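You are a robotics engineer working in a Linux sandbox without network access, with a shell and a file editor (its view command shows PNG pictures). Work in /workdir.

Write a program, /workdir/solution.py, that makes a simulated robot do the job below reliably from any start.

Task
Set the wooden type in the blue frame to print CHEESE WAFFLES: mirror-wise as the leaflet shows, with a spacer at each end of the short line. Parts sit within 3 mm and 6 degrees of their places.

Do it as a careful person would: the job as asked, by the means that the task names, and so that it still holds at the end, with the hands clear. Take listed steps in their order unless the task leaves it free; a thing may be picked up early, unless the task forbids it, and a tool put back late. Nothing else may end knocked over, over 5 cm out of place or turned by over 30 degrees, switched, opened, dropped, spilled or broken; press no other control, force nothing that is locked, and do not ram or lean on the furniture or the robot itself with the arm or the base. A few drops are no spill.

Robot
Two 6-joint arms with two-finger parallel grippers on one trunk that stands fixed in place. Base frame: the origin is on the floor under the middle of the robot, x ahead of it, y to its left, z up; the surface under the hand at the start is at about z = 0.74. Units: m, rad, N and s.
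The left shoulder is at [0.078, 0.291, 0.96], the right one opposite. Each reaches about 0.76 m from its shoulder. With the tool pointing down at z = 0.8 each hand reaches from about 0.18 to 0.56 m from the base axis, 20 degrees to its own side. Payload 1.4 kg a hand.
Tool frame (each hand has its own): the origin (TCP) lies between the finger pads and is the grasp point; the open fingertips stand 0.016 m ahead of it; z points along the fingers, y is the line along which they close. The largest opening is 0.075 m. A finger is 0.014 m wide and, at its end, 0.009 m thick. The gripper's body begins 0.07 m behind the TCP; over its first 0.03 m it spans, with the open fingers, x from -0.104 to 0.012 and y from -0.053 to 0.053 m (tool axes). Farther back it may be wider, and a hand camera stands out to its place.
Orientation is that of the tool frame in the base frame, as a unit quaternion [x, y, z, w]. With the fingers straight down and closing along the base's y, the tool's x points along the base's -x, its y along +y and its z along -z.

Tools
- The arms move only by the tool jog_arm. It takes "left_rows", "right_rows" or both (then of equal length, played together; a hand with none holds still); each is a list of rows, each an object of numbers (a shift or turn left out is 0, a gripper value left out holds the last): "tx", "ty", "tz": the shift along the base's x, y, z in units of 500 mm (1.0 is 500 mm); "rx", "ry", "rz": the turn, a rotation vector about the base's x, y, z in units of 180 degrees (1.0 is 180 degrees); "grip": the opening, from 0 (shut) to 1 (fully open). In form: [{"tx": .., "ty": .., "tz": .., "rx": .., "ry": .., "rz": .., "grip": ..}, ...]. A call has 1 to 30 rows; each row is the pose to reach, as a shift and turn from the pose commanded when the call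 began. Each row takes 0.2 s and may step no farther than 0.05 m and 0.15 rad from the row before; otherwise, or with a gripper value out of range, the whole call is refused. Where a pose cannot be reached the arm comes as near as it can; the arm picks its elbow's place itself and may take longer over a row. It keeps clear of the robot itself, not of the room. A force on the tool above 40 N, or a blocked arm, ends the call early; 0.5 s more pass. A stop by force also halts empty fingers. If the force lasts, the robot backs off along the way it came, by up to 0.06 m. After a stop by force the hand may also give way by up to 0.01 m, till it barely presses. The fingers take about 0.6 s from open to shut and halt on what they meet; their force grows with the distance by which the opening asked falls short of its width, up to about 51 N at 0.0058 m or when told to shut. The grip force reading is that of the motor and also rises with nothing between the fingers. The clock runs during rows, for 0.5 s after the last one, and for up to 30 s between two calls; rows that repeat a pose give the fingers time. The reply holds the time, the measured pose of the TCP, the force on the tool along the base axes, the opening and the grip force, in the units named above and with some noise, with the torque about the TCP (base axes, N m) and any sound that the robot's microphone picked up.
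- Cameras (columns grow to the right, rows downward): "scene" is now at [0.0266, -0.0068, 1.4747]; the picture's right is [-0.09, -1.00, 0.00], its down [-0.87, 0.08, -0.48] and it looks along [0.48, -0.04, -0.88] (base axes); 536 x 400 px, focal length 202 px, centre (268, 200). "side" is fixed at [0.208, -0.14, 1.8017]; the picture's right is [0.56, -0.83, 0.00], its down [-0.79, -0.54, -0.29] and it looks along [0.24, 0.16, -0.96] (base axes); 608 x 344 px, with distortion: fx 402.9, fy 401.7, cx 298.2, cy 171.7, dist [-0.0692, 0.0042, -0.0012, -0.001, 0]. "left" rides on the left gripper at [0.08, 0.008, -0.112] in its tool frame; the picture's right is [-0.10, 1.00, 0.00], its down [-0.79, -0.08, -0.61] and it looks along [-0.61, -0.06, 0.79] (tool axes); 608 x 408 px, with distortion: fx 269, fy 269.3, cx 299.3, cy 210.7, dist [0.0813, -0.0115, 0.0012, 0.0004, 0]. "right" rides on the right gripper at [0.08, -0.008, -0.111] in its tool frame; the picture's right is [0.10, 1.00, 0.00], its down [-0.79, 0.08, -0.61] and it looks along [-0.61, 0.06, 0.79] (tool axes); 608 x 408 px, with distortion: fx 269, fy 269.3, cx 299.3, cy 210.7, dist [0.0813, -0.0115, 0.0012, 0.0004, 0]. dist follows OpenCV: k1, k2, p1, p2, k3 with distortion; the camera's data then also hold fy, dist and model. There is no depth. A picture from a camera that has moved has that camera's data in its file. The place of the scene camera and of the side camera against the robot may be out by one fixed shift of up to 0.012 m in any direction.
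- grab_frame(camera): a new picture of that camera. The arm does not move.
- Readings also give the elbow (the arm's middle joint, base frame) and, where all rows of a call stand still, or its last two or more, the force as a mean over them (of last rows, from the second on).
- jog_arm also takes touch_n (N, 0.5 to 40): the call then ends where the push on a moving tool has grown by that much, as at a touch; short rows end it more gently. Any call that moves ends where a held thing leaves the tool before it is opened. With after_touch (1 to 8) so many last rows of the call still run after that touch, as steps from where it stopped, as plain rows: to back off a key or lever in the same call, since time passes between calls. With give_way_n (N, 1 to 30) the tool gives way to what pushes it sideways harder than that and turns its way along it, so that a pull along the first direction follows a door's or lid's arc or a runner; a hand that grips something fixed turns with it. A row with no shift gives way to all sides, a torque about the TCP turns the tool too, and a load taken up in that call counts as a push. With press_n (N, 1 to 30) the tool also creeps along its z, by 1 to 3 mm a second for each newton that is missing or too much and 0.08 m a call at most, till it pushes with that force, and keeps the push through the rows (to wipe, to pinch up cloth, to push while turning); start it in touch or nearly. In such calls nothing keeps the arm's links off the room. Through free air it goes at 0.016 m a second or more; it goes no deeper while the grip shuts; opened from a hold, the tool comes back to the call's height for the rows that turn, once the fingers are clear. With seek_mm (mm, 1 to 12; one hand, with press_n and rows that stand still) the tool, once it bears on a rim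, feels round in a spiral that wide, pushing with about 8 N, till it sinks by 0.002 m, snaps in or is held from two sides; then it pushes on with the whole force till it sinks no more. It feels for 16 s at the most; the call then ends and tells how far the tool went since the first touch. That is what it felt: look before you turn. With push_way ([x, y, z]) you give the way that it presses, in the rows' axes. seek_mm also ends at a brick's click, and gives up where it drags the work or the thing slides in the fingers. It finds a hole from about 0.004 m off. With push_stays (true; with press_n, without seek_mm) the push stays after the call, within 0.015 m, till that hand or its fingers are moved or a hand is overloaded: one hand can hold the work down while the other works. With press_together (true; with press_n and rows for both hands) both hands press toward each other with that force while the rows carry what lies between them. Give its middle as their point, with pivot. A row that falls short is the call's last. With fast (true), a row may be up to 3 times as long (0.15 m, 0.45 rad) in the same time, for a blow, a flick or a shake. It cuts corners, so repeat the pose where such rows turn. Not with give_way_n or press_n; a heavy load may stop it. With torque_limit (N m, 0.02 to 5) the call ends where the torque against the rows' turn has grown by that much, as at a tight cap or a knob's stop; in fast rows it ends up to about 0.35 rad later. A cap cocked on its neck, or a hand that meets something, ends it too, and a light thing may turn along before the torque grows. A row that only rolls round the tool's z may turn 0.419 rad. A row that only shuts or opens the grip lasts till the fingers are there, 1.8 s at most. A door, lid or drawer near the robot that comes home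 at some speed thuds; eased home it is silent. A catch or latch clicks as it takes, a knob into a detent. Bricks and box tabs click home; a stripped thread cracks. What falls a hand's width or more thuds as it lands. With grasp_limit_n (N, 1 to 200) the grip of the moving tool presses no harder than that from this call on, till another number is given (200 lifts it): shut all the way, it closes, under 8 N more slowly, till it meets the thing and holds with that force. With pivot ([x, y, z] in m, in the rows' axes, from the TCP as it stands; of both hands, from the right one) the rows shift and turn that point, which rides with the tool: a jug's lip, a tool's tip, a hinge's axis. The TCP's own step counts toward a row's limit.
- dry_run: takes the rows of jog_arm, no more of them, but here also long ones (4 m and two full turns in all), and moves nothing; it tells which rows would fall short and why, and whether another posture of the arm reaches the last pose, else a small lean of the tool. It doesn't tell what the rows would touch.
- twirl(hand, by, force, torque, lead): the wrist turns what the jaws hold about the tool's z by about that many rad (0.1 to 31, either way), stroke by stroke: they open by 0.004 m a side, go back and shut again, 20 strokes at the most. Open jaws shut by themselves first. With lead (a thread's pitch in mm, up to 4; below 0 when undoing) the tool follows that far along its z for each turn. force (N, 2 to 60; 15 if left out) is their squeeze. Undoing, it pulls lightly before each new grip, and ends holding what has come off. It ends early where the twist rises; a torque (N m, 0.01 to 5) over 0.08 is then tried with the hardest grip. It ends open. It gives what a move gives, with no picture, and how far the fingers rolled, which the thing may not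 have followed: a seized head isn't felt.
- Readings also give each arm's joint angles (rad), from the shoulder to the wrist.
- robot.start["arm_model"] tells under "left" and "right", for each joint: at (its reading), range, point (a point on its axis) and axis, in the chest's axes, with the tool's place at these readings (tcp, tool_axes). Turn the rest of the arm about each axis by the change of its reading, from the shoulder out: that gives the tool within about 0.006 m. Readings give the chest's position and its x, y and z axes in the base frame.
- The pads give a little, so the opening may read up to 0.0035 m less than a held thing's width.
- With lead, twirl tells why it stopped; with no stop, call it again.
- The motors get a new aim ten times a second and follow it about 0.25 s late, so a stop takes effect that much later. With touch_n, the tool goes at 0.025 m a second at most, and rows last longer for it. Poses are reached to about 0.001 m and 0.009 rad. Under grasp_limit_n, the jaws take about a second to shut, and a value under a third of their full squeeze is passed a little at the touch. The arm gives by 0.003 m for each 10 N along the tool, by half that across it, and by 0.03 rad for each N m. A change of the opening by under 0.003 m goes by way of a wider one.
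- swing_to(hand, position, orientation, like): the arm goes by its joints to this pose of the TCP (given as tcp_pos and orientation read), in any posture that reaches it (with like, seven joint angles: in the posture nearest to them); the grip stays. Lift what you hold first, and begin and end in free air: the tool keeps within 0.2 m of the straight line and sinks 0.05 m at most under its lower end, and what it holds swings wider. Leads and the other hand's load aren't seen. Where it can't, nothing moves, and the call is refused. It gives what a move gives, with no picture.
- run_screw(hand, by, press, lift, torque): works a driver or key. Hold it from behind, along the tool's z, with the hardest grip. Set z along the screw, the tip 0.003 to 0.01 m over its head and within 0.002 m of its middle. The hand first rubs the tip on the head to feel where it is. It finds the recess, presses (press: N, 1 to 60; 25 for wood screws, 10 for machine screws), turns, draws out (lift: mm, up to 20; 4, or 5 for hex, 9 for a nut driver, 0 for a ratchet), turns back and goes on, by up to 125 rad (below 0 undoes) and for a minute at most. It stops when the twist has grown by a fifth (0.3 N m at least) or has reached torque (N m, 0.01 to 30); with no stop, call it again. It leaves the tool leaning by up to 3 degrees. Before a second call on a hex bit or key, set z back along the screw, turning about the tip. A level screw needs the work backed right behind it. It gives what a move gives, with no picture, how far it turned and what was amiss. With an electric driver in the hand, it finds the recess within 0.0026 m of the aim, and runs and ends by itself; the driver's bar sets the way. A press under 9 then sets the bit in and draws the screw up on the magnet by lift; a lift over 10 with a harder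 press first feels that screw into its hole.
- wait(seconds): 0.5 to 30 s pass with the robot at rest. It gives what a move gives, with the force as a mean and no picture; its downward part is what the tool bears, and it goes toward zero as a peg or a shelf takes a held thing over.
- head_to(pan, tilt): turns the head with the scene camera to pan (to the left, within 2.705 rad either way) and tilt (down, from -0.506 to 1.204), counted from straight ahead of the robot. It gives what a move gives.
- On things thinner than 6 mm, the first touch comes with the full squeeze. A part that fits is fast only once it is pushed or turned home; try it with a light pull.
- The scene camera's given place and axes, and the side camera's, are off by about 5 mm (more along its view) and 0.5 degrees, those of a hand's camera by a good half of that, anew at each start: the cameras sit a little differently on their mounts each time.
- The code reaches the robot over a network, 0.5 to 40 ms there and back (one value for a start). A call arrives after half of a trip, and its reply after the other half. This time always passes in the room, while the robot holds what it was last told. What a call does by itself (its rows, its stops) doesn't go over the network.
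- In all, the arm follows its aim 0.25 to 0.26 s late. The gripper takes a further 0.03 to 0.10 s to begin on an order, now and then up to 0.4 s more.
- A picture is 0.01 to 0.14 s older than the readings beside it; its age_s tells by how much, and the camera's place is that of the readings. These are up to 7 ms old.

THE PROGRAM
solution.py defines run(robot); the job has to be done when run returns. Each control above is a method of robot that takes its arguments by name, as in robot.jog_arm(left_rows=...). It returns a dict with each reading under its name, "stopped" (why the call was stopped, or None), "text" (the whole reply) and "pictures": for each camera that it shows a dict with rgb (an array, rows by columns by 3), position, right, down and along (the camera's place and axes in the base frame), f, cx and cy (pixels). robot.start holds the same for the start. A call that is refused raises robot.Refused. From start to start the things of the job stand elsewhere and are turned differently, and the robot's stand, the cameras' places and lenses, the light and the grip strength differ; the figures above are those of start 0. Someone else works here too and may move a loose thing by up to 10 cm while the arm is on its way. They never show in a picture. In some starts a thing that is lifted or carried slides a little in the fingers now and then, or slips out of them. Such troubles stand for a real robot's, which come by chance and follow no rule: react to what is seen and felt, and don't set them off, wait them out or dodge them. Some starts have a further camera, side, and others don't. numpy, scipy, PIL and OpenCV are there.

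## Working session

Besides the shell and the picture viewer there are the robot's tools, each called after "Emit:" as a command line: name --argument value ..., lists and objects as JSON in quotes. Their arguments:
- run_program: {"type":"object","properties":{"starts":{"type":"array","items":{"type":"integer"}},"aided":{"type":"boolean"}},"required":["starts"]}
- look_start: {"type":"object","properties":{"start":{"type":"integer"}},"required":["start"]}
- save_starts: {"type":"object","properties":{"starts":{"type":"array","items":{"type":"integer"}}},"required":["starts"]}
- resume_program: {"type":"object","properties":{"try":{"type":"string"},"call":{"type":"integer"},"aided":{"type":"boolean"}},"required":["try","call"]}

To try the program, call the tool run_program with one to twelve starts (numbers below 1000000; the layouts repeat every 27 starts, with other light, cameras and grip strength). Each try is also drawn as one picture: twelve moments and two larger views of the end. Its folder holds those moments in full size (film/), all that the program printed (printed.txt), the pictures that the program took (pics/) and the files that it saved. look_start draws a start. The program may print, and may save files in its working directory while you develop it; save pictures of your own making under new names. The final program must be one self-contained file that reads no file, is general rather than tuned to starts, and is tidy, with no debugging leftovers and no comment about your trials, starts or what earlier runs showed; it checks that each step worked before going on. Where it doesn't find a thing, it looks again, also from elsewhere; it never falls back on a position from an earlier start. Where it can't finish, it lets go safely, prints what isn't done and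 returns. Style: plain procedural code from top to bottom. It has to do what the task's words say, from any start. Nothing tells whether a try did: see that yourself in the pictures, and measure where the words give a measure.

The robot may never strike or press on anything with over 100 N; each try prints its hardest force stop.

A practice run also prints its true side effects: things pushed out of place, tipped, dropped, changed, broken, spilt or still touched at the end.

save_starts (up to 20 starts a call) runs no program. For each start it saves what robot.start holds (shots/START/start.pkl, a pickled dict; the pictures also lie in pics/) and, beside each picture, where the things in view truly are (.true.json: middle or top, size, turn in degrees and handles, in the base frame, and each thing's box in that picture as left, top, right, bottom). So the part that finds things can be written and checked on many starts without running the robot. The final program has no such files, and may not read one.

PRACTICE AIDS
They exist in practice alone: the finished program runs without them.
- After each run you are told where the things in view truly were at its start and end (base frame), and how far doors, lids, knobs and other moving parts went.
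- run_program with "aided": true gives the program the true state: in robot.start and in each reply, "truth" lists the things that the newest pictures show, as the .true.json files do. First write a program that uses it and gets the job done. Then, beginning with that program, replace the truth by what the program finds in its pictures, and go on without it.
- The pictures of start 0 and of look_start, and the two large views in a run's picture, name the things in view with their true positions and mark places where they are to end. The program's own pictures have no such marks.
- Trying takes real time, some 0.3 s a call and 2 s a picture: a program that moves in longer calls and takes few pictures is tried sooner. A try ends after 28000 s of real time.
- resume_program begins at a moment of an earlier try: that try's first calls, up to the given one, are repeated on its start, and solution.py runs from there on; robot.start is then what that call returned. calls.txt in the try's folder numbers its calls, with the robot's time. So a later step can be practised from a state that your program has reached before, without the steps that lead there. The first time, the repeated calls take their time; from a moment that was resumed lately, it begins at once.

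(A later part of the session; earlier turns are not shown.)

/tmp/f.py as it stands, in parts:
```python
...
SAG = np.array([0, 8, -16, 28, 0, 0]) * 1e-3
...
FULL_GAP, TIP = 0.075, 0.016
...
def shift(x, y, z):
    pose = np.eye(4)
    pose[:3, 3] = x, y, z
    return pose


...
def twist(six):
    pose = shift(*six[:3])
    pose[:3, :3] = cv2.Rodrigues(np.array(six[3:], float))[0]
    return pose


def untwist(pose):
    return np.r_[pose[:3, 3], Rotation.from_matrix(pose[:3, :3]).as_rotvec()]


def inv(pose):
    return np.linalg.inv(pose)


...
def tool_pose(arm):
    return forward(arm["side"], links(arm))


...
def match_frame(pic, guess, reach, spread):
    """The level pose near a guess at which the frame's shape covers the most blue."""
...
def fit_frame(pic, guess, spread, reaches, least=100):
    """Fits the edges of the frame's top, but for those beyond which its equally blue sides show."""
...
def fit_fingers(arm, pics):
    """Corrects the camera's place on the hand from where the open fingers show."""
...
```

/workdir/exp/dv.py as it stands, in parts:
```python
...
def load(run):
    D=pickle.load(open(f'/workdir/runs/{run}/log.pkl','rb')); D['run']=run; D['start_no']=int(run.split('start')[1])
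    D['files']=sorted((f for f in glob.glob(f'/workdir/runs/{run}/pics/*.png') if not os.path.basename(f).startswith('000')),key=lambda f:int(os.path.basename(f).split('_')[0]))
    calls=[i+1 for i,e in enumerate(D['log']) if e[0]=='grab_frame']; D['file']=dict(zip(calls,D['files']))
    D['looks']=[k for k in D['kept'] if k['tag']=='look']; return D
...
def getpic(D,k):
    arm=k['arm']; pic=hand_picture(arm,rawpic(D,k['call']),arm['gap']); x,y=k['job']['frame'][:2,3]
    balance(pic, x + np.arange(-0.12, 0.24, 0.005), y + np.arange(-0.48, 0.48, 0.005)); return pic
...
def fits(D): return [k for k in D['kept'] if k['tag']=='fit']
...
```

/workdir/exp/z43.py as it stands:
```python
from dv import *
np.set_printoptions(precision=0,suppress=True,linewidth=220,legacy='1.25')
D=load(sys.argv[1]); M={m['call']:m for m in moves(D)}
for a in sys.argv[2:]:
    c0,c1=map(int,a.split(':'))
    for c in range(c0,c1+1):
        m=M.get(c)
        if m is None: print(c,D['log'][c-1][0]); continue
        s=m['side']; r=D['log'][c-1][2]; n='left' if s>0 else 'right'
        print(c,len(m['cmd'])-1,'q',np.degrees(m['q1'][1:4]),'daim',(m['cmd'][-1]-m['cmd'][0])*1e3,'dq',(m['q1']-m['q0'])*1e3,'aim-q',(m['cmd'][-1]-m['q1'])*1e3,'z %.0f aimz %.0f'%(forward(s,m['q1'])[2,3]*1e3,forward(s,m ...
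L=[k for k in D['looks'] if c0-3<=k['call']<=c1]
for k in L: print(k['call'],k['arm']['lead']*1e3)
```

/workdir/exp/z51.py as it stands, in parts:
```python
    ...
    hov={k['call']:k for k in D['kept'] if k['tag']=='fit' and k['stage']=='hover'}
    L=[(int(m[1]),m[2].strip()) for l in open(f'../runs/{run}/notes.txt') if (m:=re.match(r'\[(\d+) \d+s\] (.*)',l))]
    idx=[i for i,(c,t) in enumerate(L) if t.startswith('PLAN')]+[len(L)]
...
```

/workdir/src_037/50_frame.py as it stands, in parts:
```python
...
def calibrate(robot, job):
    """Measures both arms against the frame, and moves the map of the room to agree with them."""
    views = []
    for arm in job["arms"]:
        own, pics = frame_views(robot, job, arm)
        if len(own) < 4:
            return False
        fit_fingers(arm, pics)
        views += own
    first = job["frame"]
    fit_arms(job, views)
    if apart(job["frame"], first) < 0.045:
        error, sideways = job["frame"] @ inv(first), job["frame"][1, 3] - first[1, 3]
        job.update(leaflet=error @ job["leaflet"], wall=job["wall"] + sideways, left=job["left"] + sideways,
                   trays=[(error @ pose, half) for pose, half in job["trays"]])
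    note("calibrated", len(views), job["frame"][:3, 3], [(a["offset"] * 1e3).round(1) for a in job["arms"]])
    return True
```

View /workdir/view/a.png

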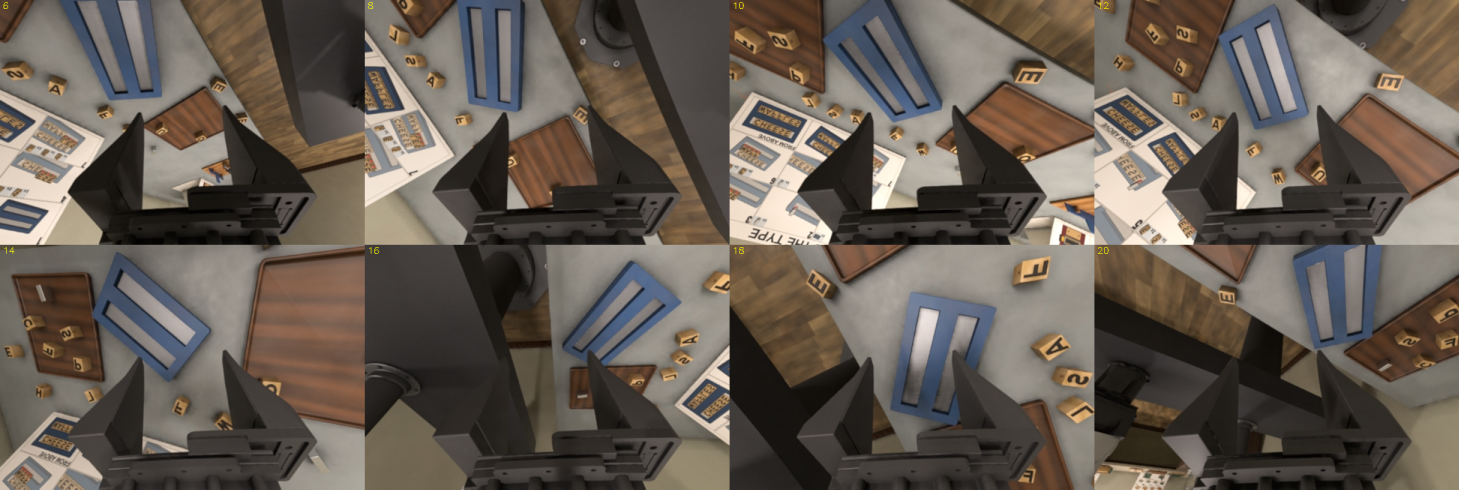

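```bash
cd /workdir; sed -n 1,92p src/50_frame.py; grep -n "def look" -A16 src/40_pic.py
```

```text
# ---------------------------------------------------------------- the frame, the room and the calibration

def rectangle(half, y, way):
    corners = [(-1, -1), (1, -1), (1, 1), (-1, 1), (-1, -1)][::way]
    return np.array([(sx * half[0], y + sy * half[1], 0) for sx, sy in corners])


OUTER_EDGES = edge_points(rectangle(FRAME_HALF, 0, -1), 0.002, 0.006)
SLOT_EDGES = np.vstack([edge_points(rectangle(SLOT_HALF, y, 1), 0.002, 0.003) for _, y in LINES])


def match_frame(pic, guess, reach, spread):
    """The level pose near a guess at which the frame's shape covers the most blue."""
    cell, half = 0.003, 0.12
    blue = (np.clip((-warmth(pic["rgb"]) - 0.05) / 0.1, 0, 1) * pic["free"]).astype(np.float32)
    span, own = np.arange(-reach - half, reach + half, cell), np.arange(-half, half + 1e-6, cell)
    view = sample(blue, project(pic, plane(guess[0, 3] + span, guess[1, 3] + span, RIM)))
    best = (-np.inf, guess)
    for yaw in heading(guess) + np.arange(-spread, spread + 1e-6, 0.04):
        x, y, _ = np.moveaxis(np.abs(apply(turn(2, -yaw), plane(own, own, 0))), -1, 0)
        slots = (x < SLOT_HALF[0]) & (np.abs(y - LINES[0][1]) < SLOT_HALF[1])
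        top = (x < FRAME_HALF[0]) & (y < FRAME_HALF[1]) & ~slots
        template = 2.0 * top - ((x < FRAME_HALF[0] + 0.012) & (y < FRAME_HALF[1] + 0.012))
        scores = cv2.matchTemplate(view, template.astype(np.float32), cv2.TM_CCORR) / top.sum()
        row, column = np.unravel_index(scores.argmax(), scores.shape)
        if scores.max() > best[0]:
            best = scores.max(), level(guess[0, 3] + span[column] + half, guess[1, 3] + span[row] + half, RIM, yaw)
    return best


def fit_frame(pic, guess, spread, reaches, least=100):
    """Fits the edges of the frame's top, but for those beyond which its equally blue sides show."""
    eye = (inv(guess) @ pic["pose"])[:3, 3]
    sharp = np.cross(OUTER_EDGES[:, 3:], eye - OUTER_EDGES[:, :3])[:, 2] < 0.005
    blue = np.maximum(pic["rgb"][..., 2] - pic["rgb"][..., 0], -10)
    fit = fit_edges(pic, blue, inv(pic["pose"]) @ guess, np.r_[OUTER_EDGES[sharp], SLOT_EDGES], spread, reaches)
    return fit if fit and fit["share"] > 0.65 and fit["count"] > least else None


def match_leaflet(pic, frame):
    """The line along which bare table gives way to white paper: the foot of the leaflet."""
    xs, ys, best = np.arange(0.05, 0.42, 0.003), np.arange(-0.5, 0.5, 0.005), (-np.inf, None)
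    for yaw in np.arange(-0.35, 0.351, 0.015):
        axes = level(frame[0, 3], frame[1, 3], TABLE, yaw)
        view = sample(pic["rgb"], project(pic, apply(axes, plane(xs, ys, 0))))
        bright = view.mean(2) + 1
        bare = cv2.erode(np.float32((np.abs(bright - 112) < 45) & (np.abs(warmth(view)) < 0.12)), np.ones((1, 5)))
        onset = np.clip((bright[:, 6:] / bright[:, 2:-4] - 1.03) / 0.15, 0, 1) * bare[:, :-6]
        scores = cv2.blur(onset, (1, int(2 * LEAFLET_HALF / 0.005)), borderType=cv2.BORDER_CONSTANT)
        scores = blur(scores, 1)
        row, column = np.unravel_index(scores.argmax(), scores.shape)
        if scores.max() > best[0]:
            best = scores.max(), axes @ shift(xs[column + 4], ys[row], 0)
    return best


def see_room(robot, job, pan):
    """Finds the frame, the leaflet, the trays and the table's end with the head's camera."""
    robot.head_to(pan=pan, tilt=0.95)
    raw = robot.grab_frame(camera="scene")["pictures"]["scene"]
    pose = shift(*raw["position"])
    pose[:3, :3] = Rotation.from_matrix(np.array([raw["right"], raw["down"], raw["along"]]).T).as_matrix()
    pic = make_picture(raw, pose)
    balance(pic, np.arange(0.35, 0.7, 0.005), np.arange(-0.45, 0.45, 0.005))
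    score, frame = match_frame(pic, level(0.42, 0, RIM, -np.pi / 2), 0.3, np.pi / 2)
    if score < 0.35:
        return False
    fit = fit_frame(pic, frame, (0.004, 0.004, 1e-4, 1e-4, 1e-4, 0.03), (2, 2, 2), 45)
    frame = levelled(pose @ fit["pose"], RIM) if fit else frame
    xs, ys = frame[0, 3] + np.arange(-0.2, 0.5, 0.005), frame[1, 3] + np.arange(-0.75, 0.68, 0.005)
    view = sample(pic["rgb"], project(pic, plane(xs, ys, TABLE)))

    score, job["leaflet"] = match_leaflet(pic, frame)
    note("leaflet", score)
    if score < 0.25:
        return False
    logs = np.log(blur(view, 1) + 10)
    steps = np.linalg.norm(np.median(logs[2:, 50:] - logs[:-2, 50:], axis=1), axis=1)
    job["wall"] = ys[1:-1][steps[ys[1:-1] < frame[1, 3] - 0.44].argmax()]
    smooth = cv2.medianBlur(np.clip(view, 0, 255).astype(np.uint8), 13).astype(np.float32)
    brown = np.uint8(warmth(smooth) > 0.08)
    broad = cv2.morphologyEx(brown, cv2.MORPH_OPEN, np.ones((19, 19)), borderValue=0)
    boxes = cv2.connectedComponentsWithStats(broad)[2]
    job["trays"] = [(shift(xs[x:x + wide].mean(), ys[y:y + tall].mean(), TRAY), 0.0025 * np.array((wide, tall)) - 0.003)
                    for x, y, wide, tall, _ in boxes[1:] if abs(ys[y:y + tall].mean() - frame[1, 3]) < 0.36 and x < 45]
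    beyond = ys[(ys > frame[1, 3] + 0.46) & brown[:, 20:70].any(1)]
    job["frame"], job["left"] = frame, beyond.min(initial=frame[1, 3] + 0.58) - 0.04
    note("left", job["left"] - frame[1, 3])
    return True


76:def look(robot, job, arm):
77-    pic = hand_picture(arm, robot.grab_frame(camera=arm["name"])["pictures"][arm["name"]], arm["gap"])
78-    x, y = job["frame"][:2, 3]
79-    balance(pic, x + np.arange(-0.12, 0.24, 0.005), y + np.arange(-0.48, 0.48, 0.005))
80-    keep("look", arm=arm, job=job, pic=pic)
81-    return pic
82-
83-
84-def edge_points(corners, spacing, trim):
85-    """Rows of (point, direction) along a chain of corners."""
86-    rows = []
87-    for a, b in zip(corners, corners[1:]):
88-        length = np.linalg.norm(b - a)
89-        count = int(np.clip(length / spacing, 3, 50))
90-        for s in np.linspace(min(trim, length / 4), length - min(trim, length / 4), count):
91-            rows.append(np.r_[a + (b - a) * s / length, (b - a) / length])
92-    return np.array(rows)
```

```bash
cd /workdir/exp; cat > z53.py <<'E'
from dv import *
import copy
def prep(run):
    fn=f'/tmp/cal_{run}.pkl'
    if os.path.exists(fn): return pickle.load(open(fn,'rb'))
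    D=load(run); end=int([l for l in open(f'../runs/{run}/notes.txt') if 'calibrated' in l][0].split()[0][1:])
    L=[k for k in D['looks'] if k['call']<=end]; views=[]; frame0=L[0]['job']['frame']
    arms={}
    for name in ('left','right'):
        pics=[]; own=[k for k in L if k['arm']['name']==name]; arm=copy.deepcopy(own[0]['arm']); arm.pop('other'); arms[name]=arm
        for k in own:
            pic=getpic(D,k); pics.append(pic); guess=match_frame(pic,frame0,0.12,0.3)[1]
            fit=fit_frame(pic,guess,[0.03]*3+[0.1]*3,(14,9,6,4,3,3))
            if fit: views.append(dict(name=name,motors=k['arm']['motors'],play=k['arm']['play'],frame=fit['pose'],share=fit['share'],count=fit['count']))
        fit_fingers(arm,pics)
    val=[dict(name=k['arm']['name'],motors=k['arm']['motors'],play=k['arm']['play'],frame=inv(k['pic']['pose'])@k['frame']) for k in fits(D) if k['stage'] in('held','seated') and not np.allclose(k['frame'],k['job']['frame'])]
    pickle.dump((arms,views,val,frame0),open(fn,'wb')); return arms,views,val,frame0
def solve(arms,views,val,frame0,mode):
    def corrected(arm,x):
        x=x[:15] if arm['side']>0 else x[15:30]; tips=shift(0,0,TIP)
        return dict(arm,offset=x[:6],sag=SAG+x[6:12],mount=tips@twist(np.r_[0,0,0,x[12:]])@inv(tips)@arm['mount'])
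    def misses(x,views):
        frame=frame0@twist(np.r_[x[30:33],0,0,x[33]]); rows=[]
        for v in views:
            arm=dict(corrected(arms[v['name']],x),motors=v['motors'],play=v['play']); rows.append(untwist(inv(frame)@tool_pose(arm)@arm['mount']@v['frame']))
        return np.array(rows)/(0.001,0.001,0.001,0.004,0.004,0.003)
    spread=np.r_[np.tile([0.04]*6+[0.008]*6+[0.005]*3,2),0.008,0.007,0.001,0.007]
    def fit(x,V,loss='soft_l1',fs=2): return least_squares(lambda x:np.r_[misses(x,V).ravel(),x/spread],x,x_scale=spread,loss=loss,f_scale=fs).x
    x0=fit(np.zeros(34),views); w=np.abs(misses(x0,views)).max(1); out={}
    out['A']=x0
    out['drop5']=fit(x0,[v for v,e in zip(views,w) if e<5])
    V=list(views); x=x0
    while True:
        e=np.abs(misses(x,V)).max(1)
        if e.max()<5: break
        V.pop(e.argmax()); x=fit(x,V)
    out['one5']=x
    res={}
    for m,x in out.items():
        r=misses(x,val)*(1,1,1,4,4,3); res[m]=np.r_[np.sqrt((r[:,:2]**2).sum(1).mean()),np.sqrt((r[:,2]**2).mean()),np.sqrt((r[:,3:5]**2).sum(1).mean())]
    return w,res,len(views)-len(V)
for run in sys.argv[1:]:
    try: P=prep(run)
    except Exception as e: print(run,'skip',repr(e)[:60]); continue
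    w,res,n=solve(*P,0); i=w.argmax(); print(run,'worst %.1f'%w.max(),'share %.2f count %d'%(P[1][i]['share'],P[1][i]['count']),n,{m:r for m,r in res.items()},flush=True)
E
timeout 560 python3 z53.py 037_start708 037_start719 031_start643 031_start644 031_start638 031_start634 030_start582 029_start561 029_start555 026_start399 023_start285 023_start287 023_start264
```

```text
037_start708 worst 39.5 share 0.66 count 224 1 {'A': array([ 5.82,  1.43, 12.68]), 'drop5': array([ 2.64,  0.91, 10.4 ]), 'one5': array([ 2.64,  0.91, 10.4 ])}
037_start719 worst 11.5 share 0.89 count 274 1 {'A': array([1.27, 1.4 , 8.06]), 'drop5': array([1.19, 1.48, 8.14]), 'one5': array([1.19, 1.48, 8.14])}
031_start643 worst 13.4 share 0.99 count 268 1 {'A': array([1.34, 0.81, 4.98]), 'drop5': array([1.32, 0.8 , 4.74]), 'one5': array([1.32, 0.8 , 4.74])}
031_start644 worst 9.9 share 0.90 count 275 2 {'A': array([1.74, 1.08, 7.49]), 'drop5': array([1.78, 1.17, 7.22]), 'one5': array([1.78, 1.17, 7.22])}
031_start638 worst 7.0 share 0.87 count 277 1 {'A': array([0.92, 1.06, 7.2 ]), 'drop5': array([0.9 , 1.11, 7.24]), 'one5': array([0.9 , 1.11, 7.24])}
031_start634 worst 6.7 share 1.00 count 256 1 {'A': array([1.45, 0.72, 6.54]), 'drop5': array([1.39, 0.7 , 6.2 ]), 'one5': array([1.39, 0.7 , 6.2 ])}
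030_start582 worst 6.3 share 1.00 count 374 1 {'A': array([1.58, 1.06, 9.13]), 'drop5': array([1.32, 1.09, 8.12]), 'one5': array([1.32, 1.09, 8.12])}
029_start561 worst 6.9 share 0.94 count 416 1 {'A': array([2.28, 0.98, 9.17]), 'drop5': array([2.38, 0.93, 8.48]), 'one5': array([2.38, 0.93, 8.48])}
029_start555 worst 5.3 share 0.91 count 279 1 {'A': array([2.64, 1.28, 7.36]), 'drop5': array([3.11, 1.01, 8.11]), 'one5': array([3.43, 0.97, 9.21])}
026_start399 worst 6.9 share 0.80 count 318 1 {'A': array([2.04, 1.39, 7.94]), 'drop5': array([2.35, 1.84, 8.02]), 'one5': array([2.35, 1.84, 8.02])}
023_start285 worst 7.4 share 0.86 count 362 1 {'A': array([2.58, 1.15, 6.56]), 'drop5': array([2.17, 1.16, 5.8 ]), 'one5': array([2.17, 1.16, 5.8 ])}
023_start287 worst 7.2 share 0.82 count 259 1 {'A': array([ 1.22,  1.41, 12.11]), 'drop5': array([ 1.14,  1.52, 11.88]), 'one5': array([ 1.14,  1.52, 11.88])}
023_start264 worst 7.7 share 0.88 count 268 1 {'A': array([2.78, 1.38, 8.47]), 'drop5': array([2.82, 1.32, 8.55]), 'one5': array([2.82, 1.32, 8.55])}
```

```bash
cd /workdir; sed -n '/^\[29[0-9] /,/^\[302 /p' runs/037_start706/notes.txt | cut -c1-120; python3 - <<'E'
import re,glob,numpy as np
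R=[]
for f in sorted(glob.glob('runs/0[23][0-9]_*/notes.txt')):
    if f[5:8] not in ('029','030','031','036','037'): continue
    for l in open(f):
        if 'gripped' in l:
            v=[float(x) for x in re.findall(r'-?\d+\.?\d*',l.split('gripped')[1])]
            if v[0]<30: R.append((v,f[5:17],l.split()[0]))
A=np.array([r[0] for r in R]); print(len(A)); print(np.percentile(np.c_[np.hypot(A[:,1],A[:,2]),A[:,3]],(0,1,5,50,95,99,100),axis=0))
for r in R:
    if np.hypot(*r[0][1:3])>4.5 or abs(r[0][3])>3.5: print(r)
E
cd exp; python3 z43.py 037_start706 296:302
```

```text
[290 532s]   pinpoint 0.82 [  1.  -0.  -3. -40.]
[290 532s]   feel 0.123 0.6359
[291 535s]    settle [ 1.9  0.5  1.   5.6 -7.  -0. ]
[292 536s]    settle [ 0.4  1.4  0.3  5.7 -5.6  0.2]
[293 537s]    low [ 1.5 -0.4 -0.5 -1.  -0.  -3.8]
[294 538s]    low [ 0.3 -1.2 -4.3 -5.6  3.7 -2.8]
[295 540s]   FLOOR 4.0 [ 0.6 -0.9 -8.8 -4.3  2.1 -2.9]
[297 542s]    settle [-1.1 -0.  -1.2 -3.4  4.4  0.7]
[298 544s]    settle [ 1.1  1.1 -0.   3.2 -1.  -1.3]
[301 548s]   gripped 26.9 [  5.5   6.4   7.4  16.2 -11.7  -1.3]
[305 553s]   held 0.73 [-2.6 -0.2 -0.3 -7.4 38.  -8.4]
[305 553s]   frame [-0.4  0.8  0.3 -0.2 -3.8 -1.2]
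[306 557s]    edge -0.2 -4.0 -3.1
[307 560s]    edge -3.9 -2.5 -3.3
[308 561s]    edge -4.0 1.7 -1.8
[309 566s]    edge -5.9 7.9 -1.8
[310 568s]    edge -6.0 0.2 18.6
[310 568s]   NOT IN
[313 571s]   held 0.76 [  2.1  -0.3   3.9 -18.5  35.4 -78.8]
[313 571s]   frame [-0.3  0.2  0.8 -2.1 -2.1 -2. ]
[314 575s]    edge -0.5 -6.4 6.5
[315 577s]    edge -2.9 -5.5 6.5
[316 582s]    edge -5.3 -5.9 19.0
[316 582s]   NOT IN
[319 585s]   held 0.69 [ 0.3  0.1  2.   3.4 40.  23.6]
[319 585s]   frame [-0.4 -0.3 -0.4 -1.7 -1.8 -1.3]
[320 589s]    edge -0.8 -2.1 0.4
[321 591s]    edge -3.3 -1.6 -2.6
[322 593s]    edge -3.5 1.3 -0.9
[323 597s]    edge -5.3 5.0 -0.8
[324 600s]    edge -5.2 -0.3 17.7
[324 600s]   NOT IN
[327 606s]    pressed 2 [ 10.2   7.6  -0.   22.4 -34.3  -1.6]
[327 606s]   put [ 10.2   7.6  -0.   22.4 -34.3  -1.6] [0.3857 0.0813 0.74  ]
[328 607s]   let go [-0.  -0.  -0.5 -0.3  0.3  0. ]
[330 610s] TROUBLE
[332 613s]   in place _ 0.9 -1.1 -0.3
[332 613s]   in place C 0.95 -0.4 0.4
[332 613s]   in place H 0.95 -0.6 0.4
[332 613s]   in place E 0.95 -1.0 0.0
[332 613s]   in place E 0.96 -0.6 0.2
[332 613s]   in place S 0.97 -0.2 0.2
[332 613s]   in place E 0.94 -0.2 -0.2
[332 613s] PROOF [-0.5  0.2  0.2 -0.2  0.   0.  -0.4]
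[332 613s] PLAN _ right True 2.1971 [-24.   0.] 0.5994 [0.3747 0.0732]
[335 620s]   pinpoint 0.86 [ 4.  0. -3. -0.]
[337 623s]   pinpoint 0.75 [ -1.  -1.  -3. -80.]
[337 623s]   feel 0.0 0.5357
[338 626s]    settle [  2.7   0.8   0.8   5.4 -10.1  -4.5]
[339 628s]    settle [ 2.6  1.7  4.5  6.9 -6.4 -2.1]
[340 629s]    settle [ 1.2  0.7  1.6  0.7 -1.5 -1.1]
[341 630s]    low [ 0.7  0.2  0.2 -1.6  0.3 -1.1]
[342 631s]    low [ 1.   0.5 -4.  -0.  -0.9 -1.1]
[343 632s]   FLOOR 4.5 [ 1.   0.5 -9.5 -0.  -0.9 -1.1]
[345 635s]    settle [ -3.6  -3.2  -4.6 -15.   13.4  -1.5]
[346 636s]    settle [ 0.4  1.6 -0.2  0.5 -0.5  3.9]
[347 638s]    settle [ 1.2  1.1  0.   3.4 -2.8  1.9]
[350 642s]   gripped 26.7 [ 0.9  0.8 -0.   1.9 -1.6  1.9]
[354 647s]   held 0.82 [  0.6  -0.3  -1.   -9.1 -40.2  -7.6]
[354 647s]   frame [-0.3 -0.4  0.8 -2.2  0.2 -0.2]
[355 651s]    edge 2.6 -6.2 -5.0
[356 654s]    edge -0.2 -5.1 -7.7
[357 655s]    edge -1.2 -0.4 -8.0
[358 659s]    edge 1.5 2.5 -10.8
[359 661s]    edge 1.0 -0.7 -12.1
[360 664s]    edge 2.1 -0.3 -13.1
[361 665s]    edge 0.6 -0.4 -12.8
[362 666s]   let go [-0.2  0.3 -1.4  0.5  2.7  0.8]
[365 670s]   in place _ 0.9 -0.1 -0.1
[365 670s] PLAN W left True 0.0 [0. 0.] 0.0 [0.3615 0.203 ]
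[369 679s]   pinpoint 0.94 [ 2.  0. -4. 10.]
[370 681s]    settle [-2.9  0.2  0.4  2.8  7.9  0.7]
[371 683s]    settle [-1.5 -0.2  0.2  2.2  6.1 -1.3]
[374 686s]   gripped 26.9 [-2.  -0.  -0.   2.5  7.2 -1.3]
[378 691s]   held 0.77 [  0.    0.1  -0.4  12.3 -10.5  -8.8]
[378 691s]   frame [-1.2  1.3 -0.7  5.2 -4.7  3.9]
[379 695s]    edge -7.8 -4.7 6.6
[380 697s]    edge -5.8 -2.2 -9.6
[381 699s]    edge -6.2 -0.6 -9.8
[382 703s]    edge -6.5 1.6 -11.9
[383 704s]    edge -6.5 0.0 -12.2
[384 707s]    edge 1.2 1.5 -11.8
[385 709s]    edge -0.9 0.3 -12.1
[386 710s]   let go [ 0. -0. -0. -0. -0.  0.]
[389 713s]   in place W 0.95 -1.6 -0.2
[389 713s] PLAN A left True 0.0315 [0. 0.] 0.0315 [0.4208 0.2139]
[392 719s]   pinpoint 0.93 [-1. -1.  0. -7.]
[393 722s]    settle [ 0.1 -0.1  0.7  0.   0.5 -1.2]
[394 723s]    settle [-0.5  0.1  0.  -1.6 -4.  -1.2]
[397 727s]   gripped 27.0 [-0.5  0.1  0.  -1.6 -4.  -1.2]
[401 734s]   held 0.72 [ -2.8  -0.   -5.7   6.1 -60.4  23.1]
[401 734s]   frame [ 2.3 -1.1 -1.5 -0.6 -2.5  4.6]
[402 738s]    edge -8.2 -5.5 4.4
[403 740s]    edge -7.3 -3.5 -4.1
[404 742s]    edge -8.2 -0.9 -5.3
[405 746s]    edge -7.4 1.3 -6.9
[406 747s]    edge -7.7 -0.8 -7.6
[407 750s]    edge 1.5 0.8 -6.5
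[408 752s]    edge -0.9 -0.4 -6.6
[409 753s]   let go [-0.7  0.7 -0.6  2.2  2.  -0. ]
[412 757s]   in place A 0.97 -2.4 -0.2
[412 757s] PLAN F left True 0.0315 [0. 0.] 0.0315 [0.3401 0.3711]
[415 761s]   pinpoint 0.94 [  2.   3.  -4. -15.]
[416 764s]    settle [ 0.6  0.1  3.  -1.8 -1.9 -5.5]
[417 765s]    settle [-6.1 -0.4 -2.9  0.4 17.6 -3.5]
[418 766s]    settle [  2.5   0.5   3.3   2.9 -13.4   1.5]
[420 769s]    settle [-0.7  1.1  2.   0.2 -1.5 -4.5]
[423 772s]   gripped 26.7 [-0.5  1.4  2.5  0.6 -3.3 -3.5]
[427 778s]   held 0.26 [   3.3    0.    -2.8    4.3 -219.3   -8.8]
[427 778s]   frame [-1.3  0.2 -0.8 -0.3  0.5  1.7]
[428 782s]    edge -6.9 -2.5 1.5
[429 784s]    edge -5.9 -2.2 -7.4
[430 786s]    edge -6.5 -0.9 -7.9
[431 790s]    edge -7.0 1.8 -9.9
[432 791s]    edge -6.2 -0.7 -10.2
[433 794s]    edge -0.4 1.2 -10.3
[434 796s]    edge -3.3 -1.1 -9.7
[435 797s]   let go [-0.  0.  0.  0.  0.  0.]
[438 801s]   in place F 0.93 -0.6 -0.2
[438 801s] PLAN F right True 0.3093 [-24.   0.] 0.294 [ 0.6078 -0.3362]
[442 810s]   pinpoint 0.85 [ 3.  0. -3.  0.]
[443 812s]    settle [ 3.  -0.3  2.2  0.7 -5.4  1.1]
[444 813s]    settle [-0.3 -0.2 -0.1  0.7  3.1  1. ]
[445 815s]    settle [ 2.7 -0.3  2.6  0.1 -9.5  1. ]
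[446 816s]    settle [-0.9 -0.1 -1.6  0.8  4.4  1. ]
[449 820s]   gripped 26.9 [-2.2 -0.1 -2.8  1.   8.4  1. ]
[453 827s]   held 0.81 [-5.7  0.1 -1.5 -0.2 74.7 -9.4]
[453 827s]   frame [ 0.   0.2 -0.1  0.4 -5.2 -8.7]
[454 830s]    edge -6.6 -4.4 6.2
[455 832s]    edge -2.6 -5.8 -10.6
[456 834s]    edge -5.0 -1.8 -11.6
[457 838s]    edge -3.5 1.2 -12.7
[458 840s]    edge -3.3 -0.1 -14.1
[459 842s]    edge 1.6 -0.1 -12.8
[460 844s]    edge 1.2 -0.8 -14.8
[461 846s]   let go [-0.6 -0.5 -1.2 -2.1  2.3 -0. ]
[464 849s]   in place F 0.91 0.6 0.4
[464 849s] PLAN L right True 0.196 [-16.   0.] 0.196 [ 0.3262 -0.4433]
[467 854s]   pinpoint 0.89 [ 2. -1. -2. 29.]
[468 856s]    settle [  4.6  -2.    3.   -8.9 -15.5  -0.6]
[469 857s]    settle [-4.6  1.3 -4.5  6.4 16.1 -0.4]
[470 858s]    settle [-0.6 -0.4  0.4 -1.2  0.7 -0.7]
[471 860s]    settle [ 1.5 -0.9 -0.  -3.8 -4.2  1.3]
[474 864s]   gripped 26.6 [ 1.5 -0.8 -0.1 -3.7 -4.   1.3]
[478 871s]   held 0.96 [ -1.4   0.   -1.9   0.8 -23.7  17.8]
[478 871s]   frame [ 1.2 -0.8  0.2 -3.  -6.9  3.9]
[479 874s]    edge -5.9 0.6 2.1
[480 877s]    edge -3.3 -1.5 -10.9
[481 878s]    edge -3.2 0.1 -11.4
[482 882s]    edge -6.0 2.5 -11.5
[483 884s]    edge -4.4 -0.0 -12.5
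[484 887s]    edge -0.5 0.8 -12.5
[485 888s]    edge -3.8 0.5 -12.8
[486 890s]   let go [ 0.1  0.  -0.5  0.  -0.  -0. ]
[489 893s]   in place L 0.91 0.0 0.8
[489 893s] PLAN E left False 1.3525 [-23.   0.] 0.28 [0.5207 0.0861]
[493 904s]   pinpoint 0.94 [  1.  -4.  -4. -41.]
[494 906s]    settle [-0.9 -0.6 -1.2  2.2  3.9  4.8]
[495 908s]    settle [ 0.4 -0.9 -0.5 -1.6  3.2 -0.8]
[498 911s]   gripped 26.6 [ 0.1 -0.7 -0.9 -1.1  4.3 -0.8]
[502 921s]    pressed 2 [  4.7  -1.5   3.2  -0.3 -20.2  -2.3]
[502 921s]   put [  4.7  -1.5   3.2  -0.3 -20.2  -2.3] [0.4443 0.0817 0.74  ]
[503 922s]   let go [-0.1  0.  -0.1  0.1  0.1  0. ]
[505 925s] PLAN E left True 0.196 [-16.   0.] 0.196 [0.439  0.0832]
[508 931s]   pinpoint 0.94 [-3. -4. -4. -5.]
[509 933s]    settle [ 0.7 -2.3  1.  -3.4 -0.5 -7.2]
[510 935s]    settle [ 1.5 -0.9  2.2 -5.2 -6.7 -0. ]
[511 936s]    settle [-1.7  1.1 -0.7  3.8  7.3 -0. ]
[514 940s]   gripped 26.8 [-1.6  2.  -1.   4.3  8.3  1.6]
[518 948s]   held 0.98 [ -2.2   0.4  -2.5  18.  -42.8 -19.3]
[518 948s]   frame [-1.3  0.3 -0.1 -1.4 -3.8 -6.2]
[519 951s]    edge -6.3 -6.0 6.3
[520 954s]    edge -3.3 -2.4 -10.6
[521 956s]    edge -3.4 -2.3 -10.7
[522 960s]    edge -4.4 0.6 -12.2
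[523 961s]    edge -4.1 -1.2 -11.9
[524 964s]    edge 1.1 0.1 -12.0
[525 966s]    edge -0.3 -0.3 -12.6
[526 967s]   let go [-0.6  0.5 -0.3  1.7  2.3  0. ]
[529 971s]   in place E 0.93 -0.4 0.0
[529 971s] PLAN S right True 0.294 [-24.   0.] 0.294 [ 0.3776 -0.2706]
[533 979s]   pinpoint 0.88 [  1.   2.  -4. -37.]
[534 981s]    settle [ 0.7  2.2  0.7  7.4 -7.4 -4.3]
[535 983s]    settle [ 0.6  1.1  0.2  0.6 -3.7 -1.5]
[538 986s]   gripped 26.7 [ 0.6  1.1  0.2  0.6 -3.7 -1.5]
[542 992s]   held 0.97 [ -2.   -0.2  -1.1  -3.5 -26.4   3.1]
[542 992s]   frame [ 1.5  0.6  0.2 -7.4 -8.8  4.6]
[543 996s]    edge -0.3 -2.3 -3.5
[544 998s]    edge -1.7 -1.0 -7.5
[545 1000s]    edge -1.6 0.4 -7.2
[546 1004s]    edge -2.2 -0.1 -7.6
[547 1006s]    edge -1.2 -0.8 -12.3
[548 1008s]    edge 0.1 -1.8 -12.5
[549 1010s]    edge -2.5 -0.7 -11.8
[550 1011s]   let go [-0.3 -0.3 -0.5 -0.6  0.8 -0. ]
[553 1015s]   in place S 0.91 -0.2 0.0
[555 1018s]   in place _ 0.9 -0.5 -0.4
[555 1018s]   in place C 0.92 0.0 0.2
[555 1018s]   in place H 0.93 -0.2 0.0
[555 1018s]   in place E 0.94 -0.4 -0.2
[555 1018s]   in place E 0.94 -0.2 -0.2
[555 1018s]   in place S 0.94 0.0 0.0
[555 1018s]   in place E 0.93 -0.2 0.2
[555 1018s]   in place _ 0.9 -0.3 -0.3
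[555 1018s]   in place W 0.93 -0.2 0.0
[555 1018s]   in place A 0.95 -0.2 -0.2
[555 1018s]   in place F 0.92 -0.4 -0.2
[555 1018s]   in place F 0.51 -1.0 9.4
[555 1018s]   in place L 0.95 -0.2 0.6
[555 1018s]   in place E 0.93 -0.2 0.4
[555 1018s]   in place S 0.94 0.0 0.0
[555 1018s] PROOF [-0.4  0.2  0.  -0.2 -0.2  0.   0.2 -0.3  0.  -0.2 -0.2  nan  0.6  0.4  0. ]
[557 1021s]   in place _ 0.9 -0.8 -0.3
[557 1021s]   in place C 0.96 0.0 0.2
[557 1021s]   in place H 0.95 -0.2 0.2
[557 1021s]   in place E 0.95 -0.2 0.0
[557 1021s]   in place E 0.95 -0.2 -0.2
[557 1021s]   in place S 0.97 0.0 0.0
[557 1021s]   in place E 0.95 -0.2 0.2
[557 1021s]   in place _ 0.9 1.2 -0.2
[557 1021s]   in place W 0.93 -0.2 0.0
[557 1021s]   in place A 0.95 -0.2 0.0
[557 1021s]   in place F 0.96 -0.2 0.0
[557 1021s]   in place F 0.96 -0.2 0.4
[557 1021s]   in place L 0.96 -0.2 0.6
[557 1021s]   in place E 0.96 0.0 0.4
[557 1021s]   in place S 0.96 0.0 0.0
[557 1021s] PROOF [-0.3  0.2  0.2  0.  -0.2  0.   0.2 -0.2  0.   0.   0.   0.4  0.6  0.4  0. ]
[558 1025s] cpu 85.7766
1311
[[ 0.1        -7.4       ]
 [ 0.10414214 -4.09      ]
 [ 0.31622777 -2.1       ]
 [ 1.20415946 -0.3       ]
 [ 3.28853229  1.7       ]
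 [ 5.91582531  4.15      ]
 [ 8.93588272 10.4       ]]
([27.3, -3.6, -2.1, -4.1, -8.6, 8.6, 0.7], '029_start540', '[426')
([26.6, 1.7, 3.0, 4.8, 9.2, -2.5, 0.5], '029_start547', '[355')
([26.6, -0.9, -3.4, -3.8, -8.9, 2.5, 0.2], '029_start547', '[439')
([21.0, -3.2, -3.3, -5.9, -11.1, 14.7, -6.2], '029_start555', '[594')
([26.6, 4.4, -1.4, -3.5, -6.0, -19.5, -3.8], '029_start556', '[296')
([26.9, -2.8, 5.2, -4.2, 15.3, 8.0, 0.9], '029_start561', '[194')
([26.8, -3.4, -1.7, -3.9, -2.0, 5.0, -1.1], '029_start561', '[217')
([26.7, 3.6, -1.1, -4.7, -5.1, -11.1, 3.7], '029_start583', '[296')
([26.9, -6.0, 5.2, -3.5, 11.8, 13.9, -2.3], '029_start585', '[367')
([26.9, 3.8, 2.8, 5.3, 8.9, -7.6, -2.7], '030_start543', '[497')
([0.0, -6.5, -1.2, 0.8, 4.9, 40.2, -2.0], '030_start577', '[352')
([26.9, 3.9, 5.2, 4.3, 6.5, -7.8, 1.7], '030_start582', '[277')
([28.1, 3.7, 4.2, 5.1, 13.7, -13.3, 0.3], '030_start582', '[344')
([26.8, -5.6, 0.5, -4.1, 0.1, 7.8, -0.4], '030_start604', '[486')
([26.9, -3.0, -2.1, -4.0, -7.6, 8.0, 2.2], '030_start604', '[510')
([27.1, 2.2, -0.3, 6.9, -1.0, -6.9, 1.2], '031_start631', '[357')
([20.7, -3.5, -2.2, -4.3, -4.5, 11.4, -1.2], '031_start633', '[517')
([26.8, 5.0, -1.0, 2.6, -3.2, -13.1, 1.7], '031_start633', '[539')
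([9.9, -2.5, -1.1, -3.7, -4.3, 3.1, 0.2], '031_start635', '[284')
([26.7, 6.2, -3.0, 10.4, -5.2, -12.1, 0.4], '031_start635', '[340')
([26.6, 4.6, 3.9, 2.6, 11.4, -12.4, 0.5], '031_start636', '[451')
([20.6, 5.2, 1.4, 5.6, 3.0, -16.4, 0.4], '031_start636', '[609')
([26.8, -2.8, 1.5, -3.7, -0.0, 13.0, 2.5], '031_start643', '[296')
([26.9, 3.8, -3.0, 1.3, -0.6, -7.8, -3.9], '031_start645', '[241')
([21.8, -4.2, 2.7, -1.9, 8.9, 12.5, -1.3], '036_start707', '[361')
([27.3, 4.3, -0.2, 7.4, -5.4, -12.1, 2.0], '036_start712', '[340')
([26.7, -5.7, -1.0, -2.5, -1.9, 16.0, -1.6], '036_start714', '[179')
([27.1, 2.2, -3.6, 6.6, -9.0, -13.9, -2.7], '036_start714', '[289')
([20.7, -3.7, -2.2, -7.4, -8.0, 12.5, 0.9], '036_start717', '[224')
([26.8, -2.4, 0.6, -6.6, -0.8, 5.4, 0.5], '036_start717', '[603')
([26.9, 4.3, -1.5, -2.7, -6.4, -21.9, 0.8], '036_start718', '[300')
([26.9, -4.8, -1.8, -3.4, -6.6, 13.4, 0.2], '036_start723', '[272')
([26.8, -3.9, -6.2, -6.8, -18.3, 8.1, -2.4], '036_start723', '[349')
([21.2, -0.2, -1.2, -4.5, -9.4, -0.7, -1.8], '036_start727', '[539')
([27.2, 7.0, -2.3, -2.8, -9.9, -27.9, -1.0], '036_start745', '[299')
([26.8, 7.6, -4.7, 6.4, -11.9, -20.7, -1.0], '036_start745', '[418')
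([26.8, 6.8, 0.2, 5.4, -3.8, -16.6, 2.0], '037_start702', '[148')
([26.9, 1.3, 1.7, 5.7, 8.2, -3.8, 0.3], '037_start703', '[356')
([26.9, 0.7, 0.6, 3.6, 2.0, -1.4, -1.8], '037_start705', '[338')
([26.7, 3.0, 1.0, 3.7, -6.9, -2.9, 3.3], '037_start705', '[434')
([10.0, -3.9, -0.9, -3.9, -1.3, 15.5, -0.3], '037_start706', '[276')
([26.9, 5.5, 6.4, 7.4, 16.2, -11.7, -1.3], '037_start706', '[301')
([26.9, 3.0, 5.1, 4.2, 15.9, -9.6, 0.3], '037_start708', '[541')
([27.2, 6.3, 0.0, 0.2, 2.0, -24.4, -1.8], '037_start709', '[561')
([27.0, -3.2, -2.8, -4.8, -9.6, 12.8, -2.1], '037_start711', '[120')
([26.9, -4.2, -4.3, -6.1, -11.5, 10.5, -2.4], '037_start711', '[404')
([20.8, -3.8, 1.0, -4.4, 3.1, 12.4, 0.8], '037_start715', '[598')
([27.0, -6.7, 0.3, -5.0, 9.6, 18.2, 2.0], '037_start716', '[256')
([27.0, -4.2, -0.5, -3.6, 0.4, 4.4, -0.8], '037_start719', '[235')
296 4 q [58. 65. 38.] daim [   9. -109.  -50.   84.   -3.   -0.] dq [  0. -26. -24.  46.  -2.   0.] aim-q [ -1. -42.  12.  -8.   2.  -0.] z 779 aimz 797 F [ 0.  1. -4.] gap 41
297 4 q [55. 66. 39.] daim [ -9. -33.  37.  36.  21.  -0.] dq [ -3. -39.  14.  28.   9.   0.] aim-q [ -7. -37.  35.  -1.  14.  -0.] z 793 aimz 801 F [ 6.  9. -2.] gap 51
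298 5 q [57. 67. 37.] daim [ 21.  94.  21. -79. -14.  -0.] dq [  8.  32.  24. -47.  -2.   0.] aim-q [  6.  25.  32. -33.   2.  -0.] z 773 aimz 753 F [-1.  0.  3.] gap 51
299 2 q [57. 68. 37.] daim [ -7. -33. -11.  14.  -2.   0.] dq [-1. -2. 16.  0.  0.  0.] aim-q [  0.  -6.   5. -19.  -0.  -0.] z 769 aimz 771 F [ 5.  5. -2.] gap 51
300 1 q [57. 69. 36.] daim [0. 0. 0. 0. 0. 0.] dq [  0.   0.  14. -13.   0.   0.] aim-q [ 0. -6. -9. -6. -0. -0.] z 766 aimz 771 F [ 4.  6. -0.] gap 27
301 2 q [57. 69. 36.] daim [0. 0. 0. 0. 0. 0.] dq [0. 0. 0. 0. 0. 0.] aim-q [ 0. -6. -9. -6. -0. -0.] z 766 aimz 771 F [ 5.  5. -0.] gap 27
302 6 q [52. 66. 45.] daim [  -1. -116.  -63.  165.   -0.   -0.] dq [ -2. -94. -49. 152.   0.   0.] aim-q [  1. -28. -23.   7.  -0.  -0.] z 820 aimz 840 F [ 2.  2. -4.] gap 27
```

```bash
cd /workdir; ls; wc -l src/*.py
```

```text
build.py
bx.sh
exp
final_032.py
pics
runs
shots
solution.py
src
src_016
src_017
src_018
src_019
src_020
src_023
src_026
src_027
src_029
src_030
src_032
src_036
src_037
start0
view
z48.pkl
  107 src/10_head.py
  172 src/20_arm.py
   99 src/30_room.py
  125 src/40_pic.py
  196 src/50_frame.py
  292 src/60_parts.py
   67 src/70_survey.py
  212 src/75_plan.py
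  472 src/80_handle.py
   25 src/90_run.py
 1767 total
```

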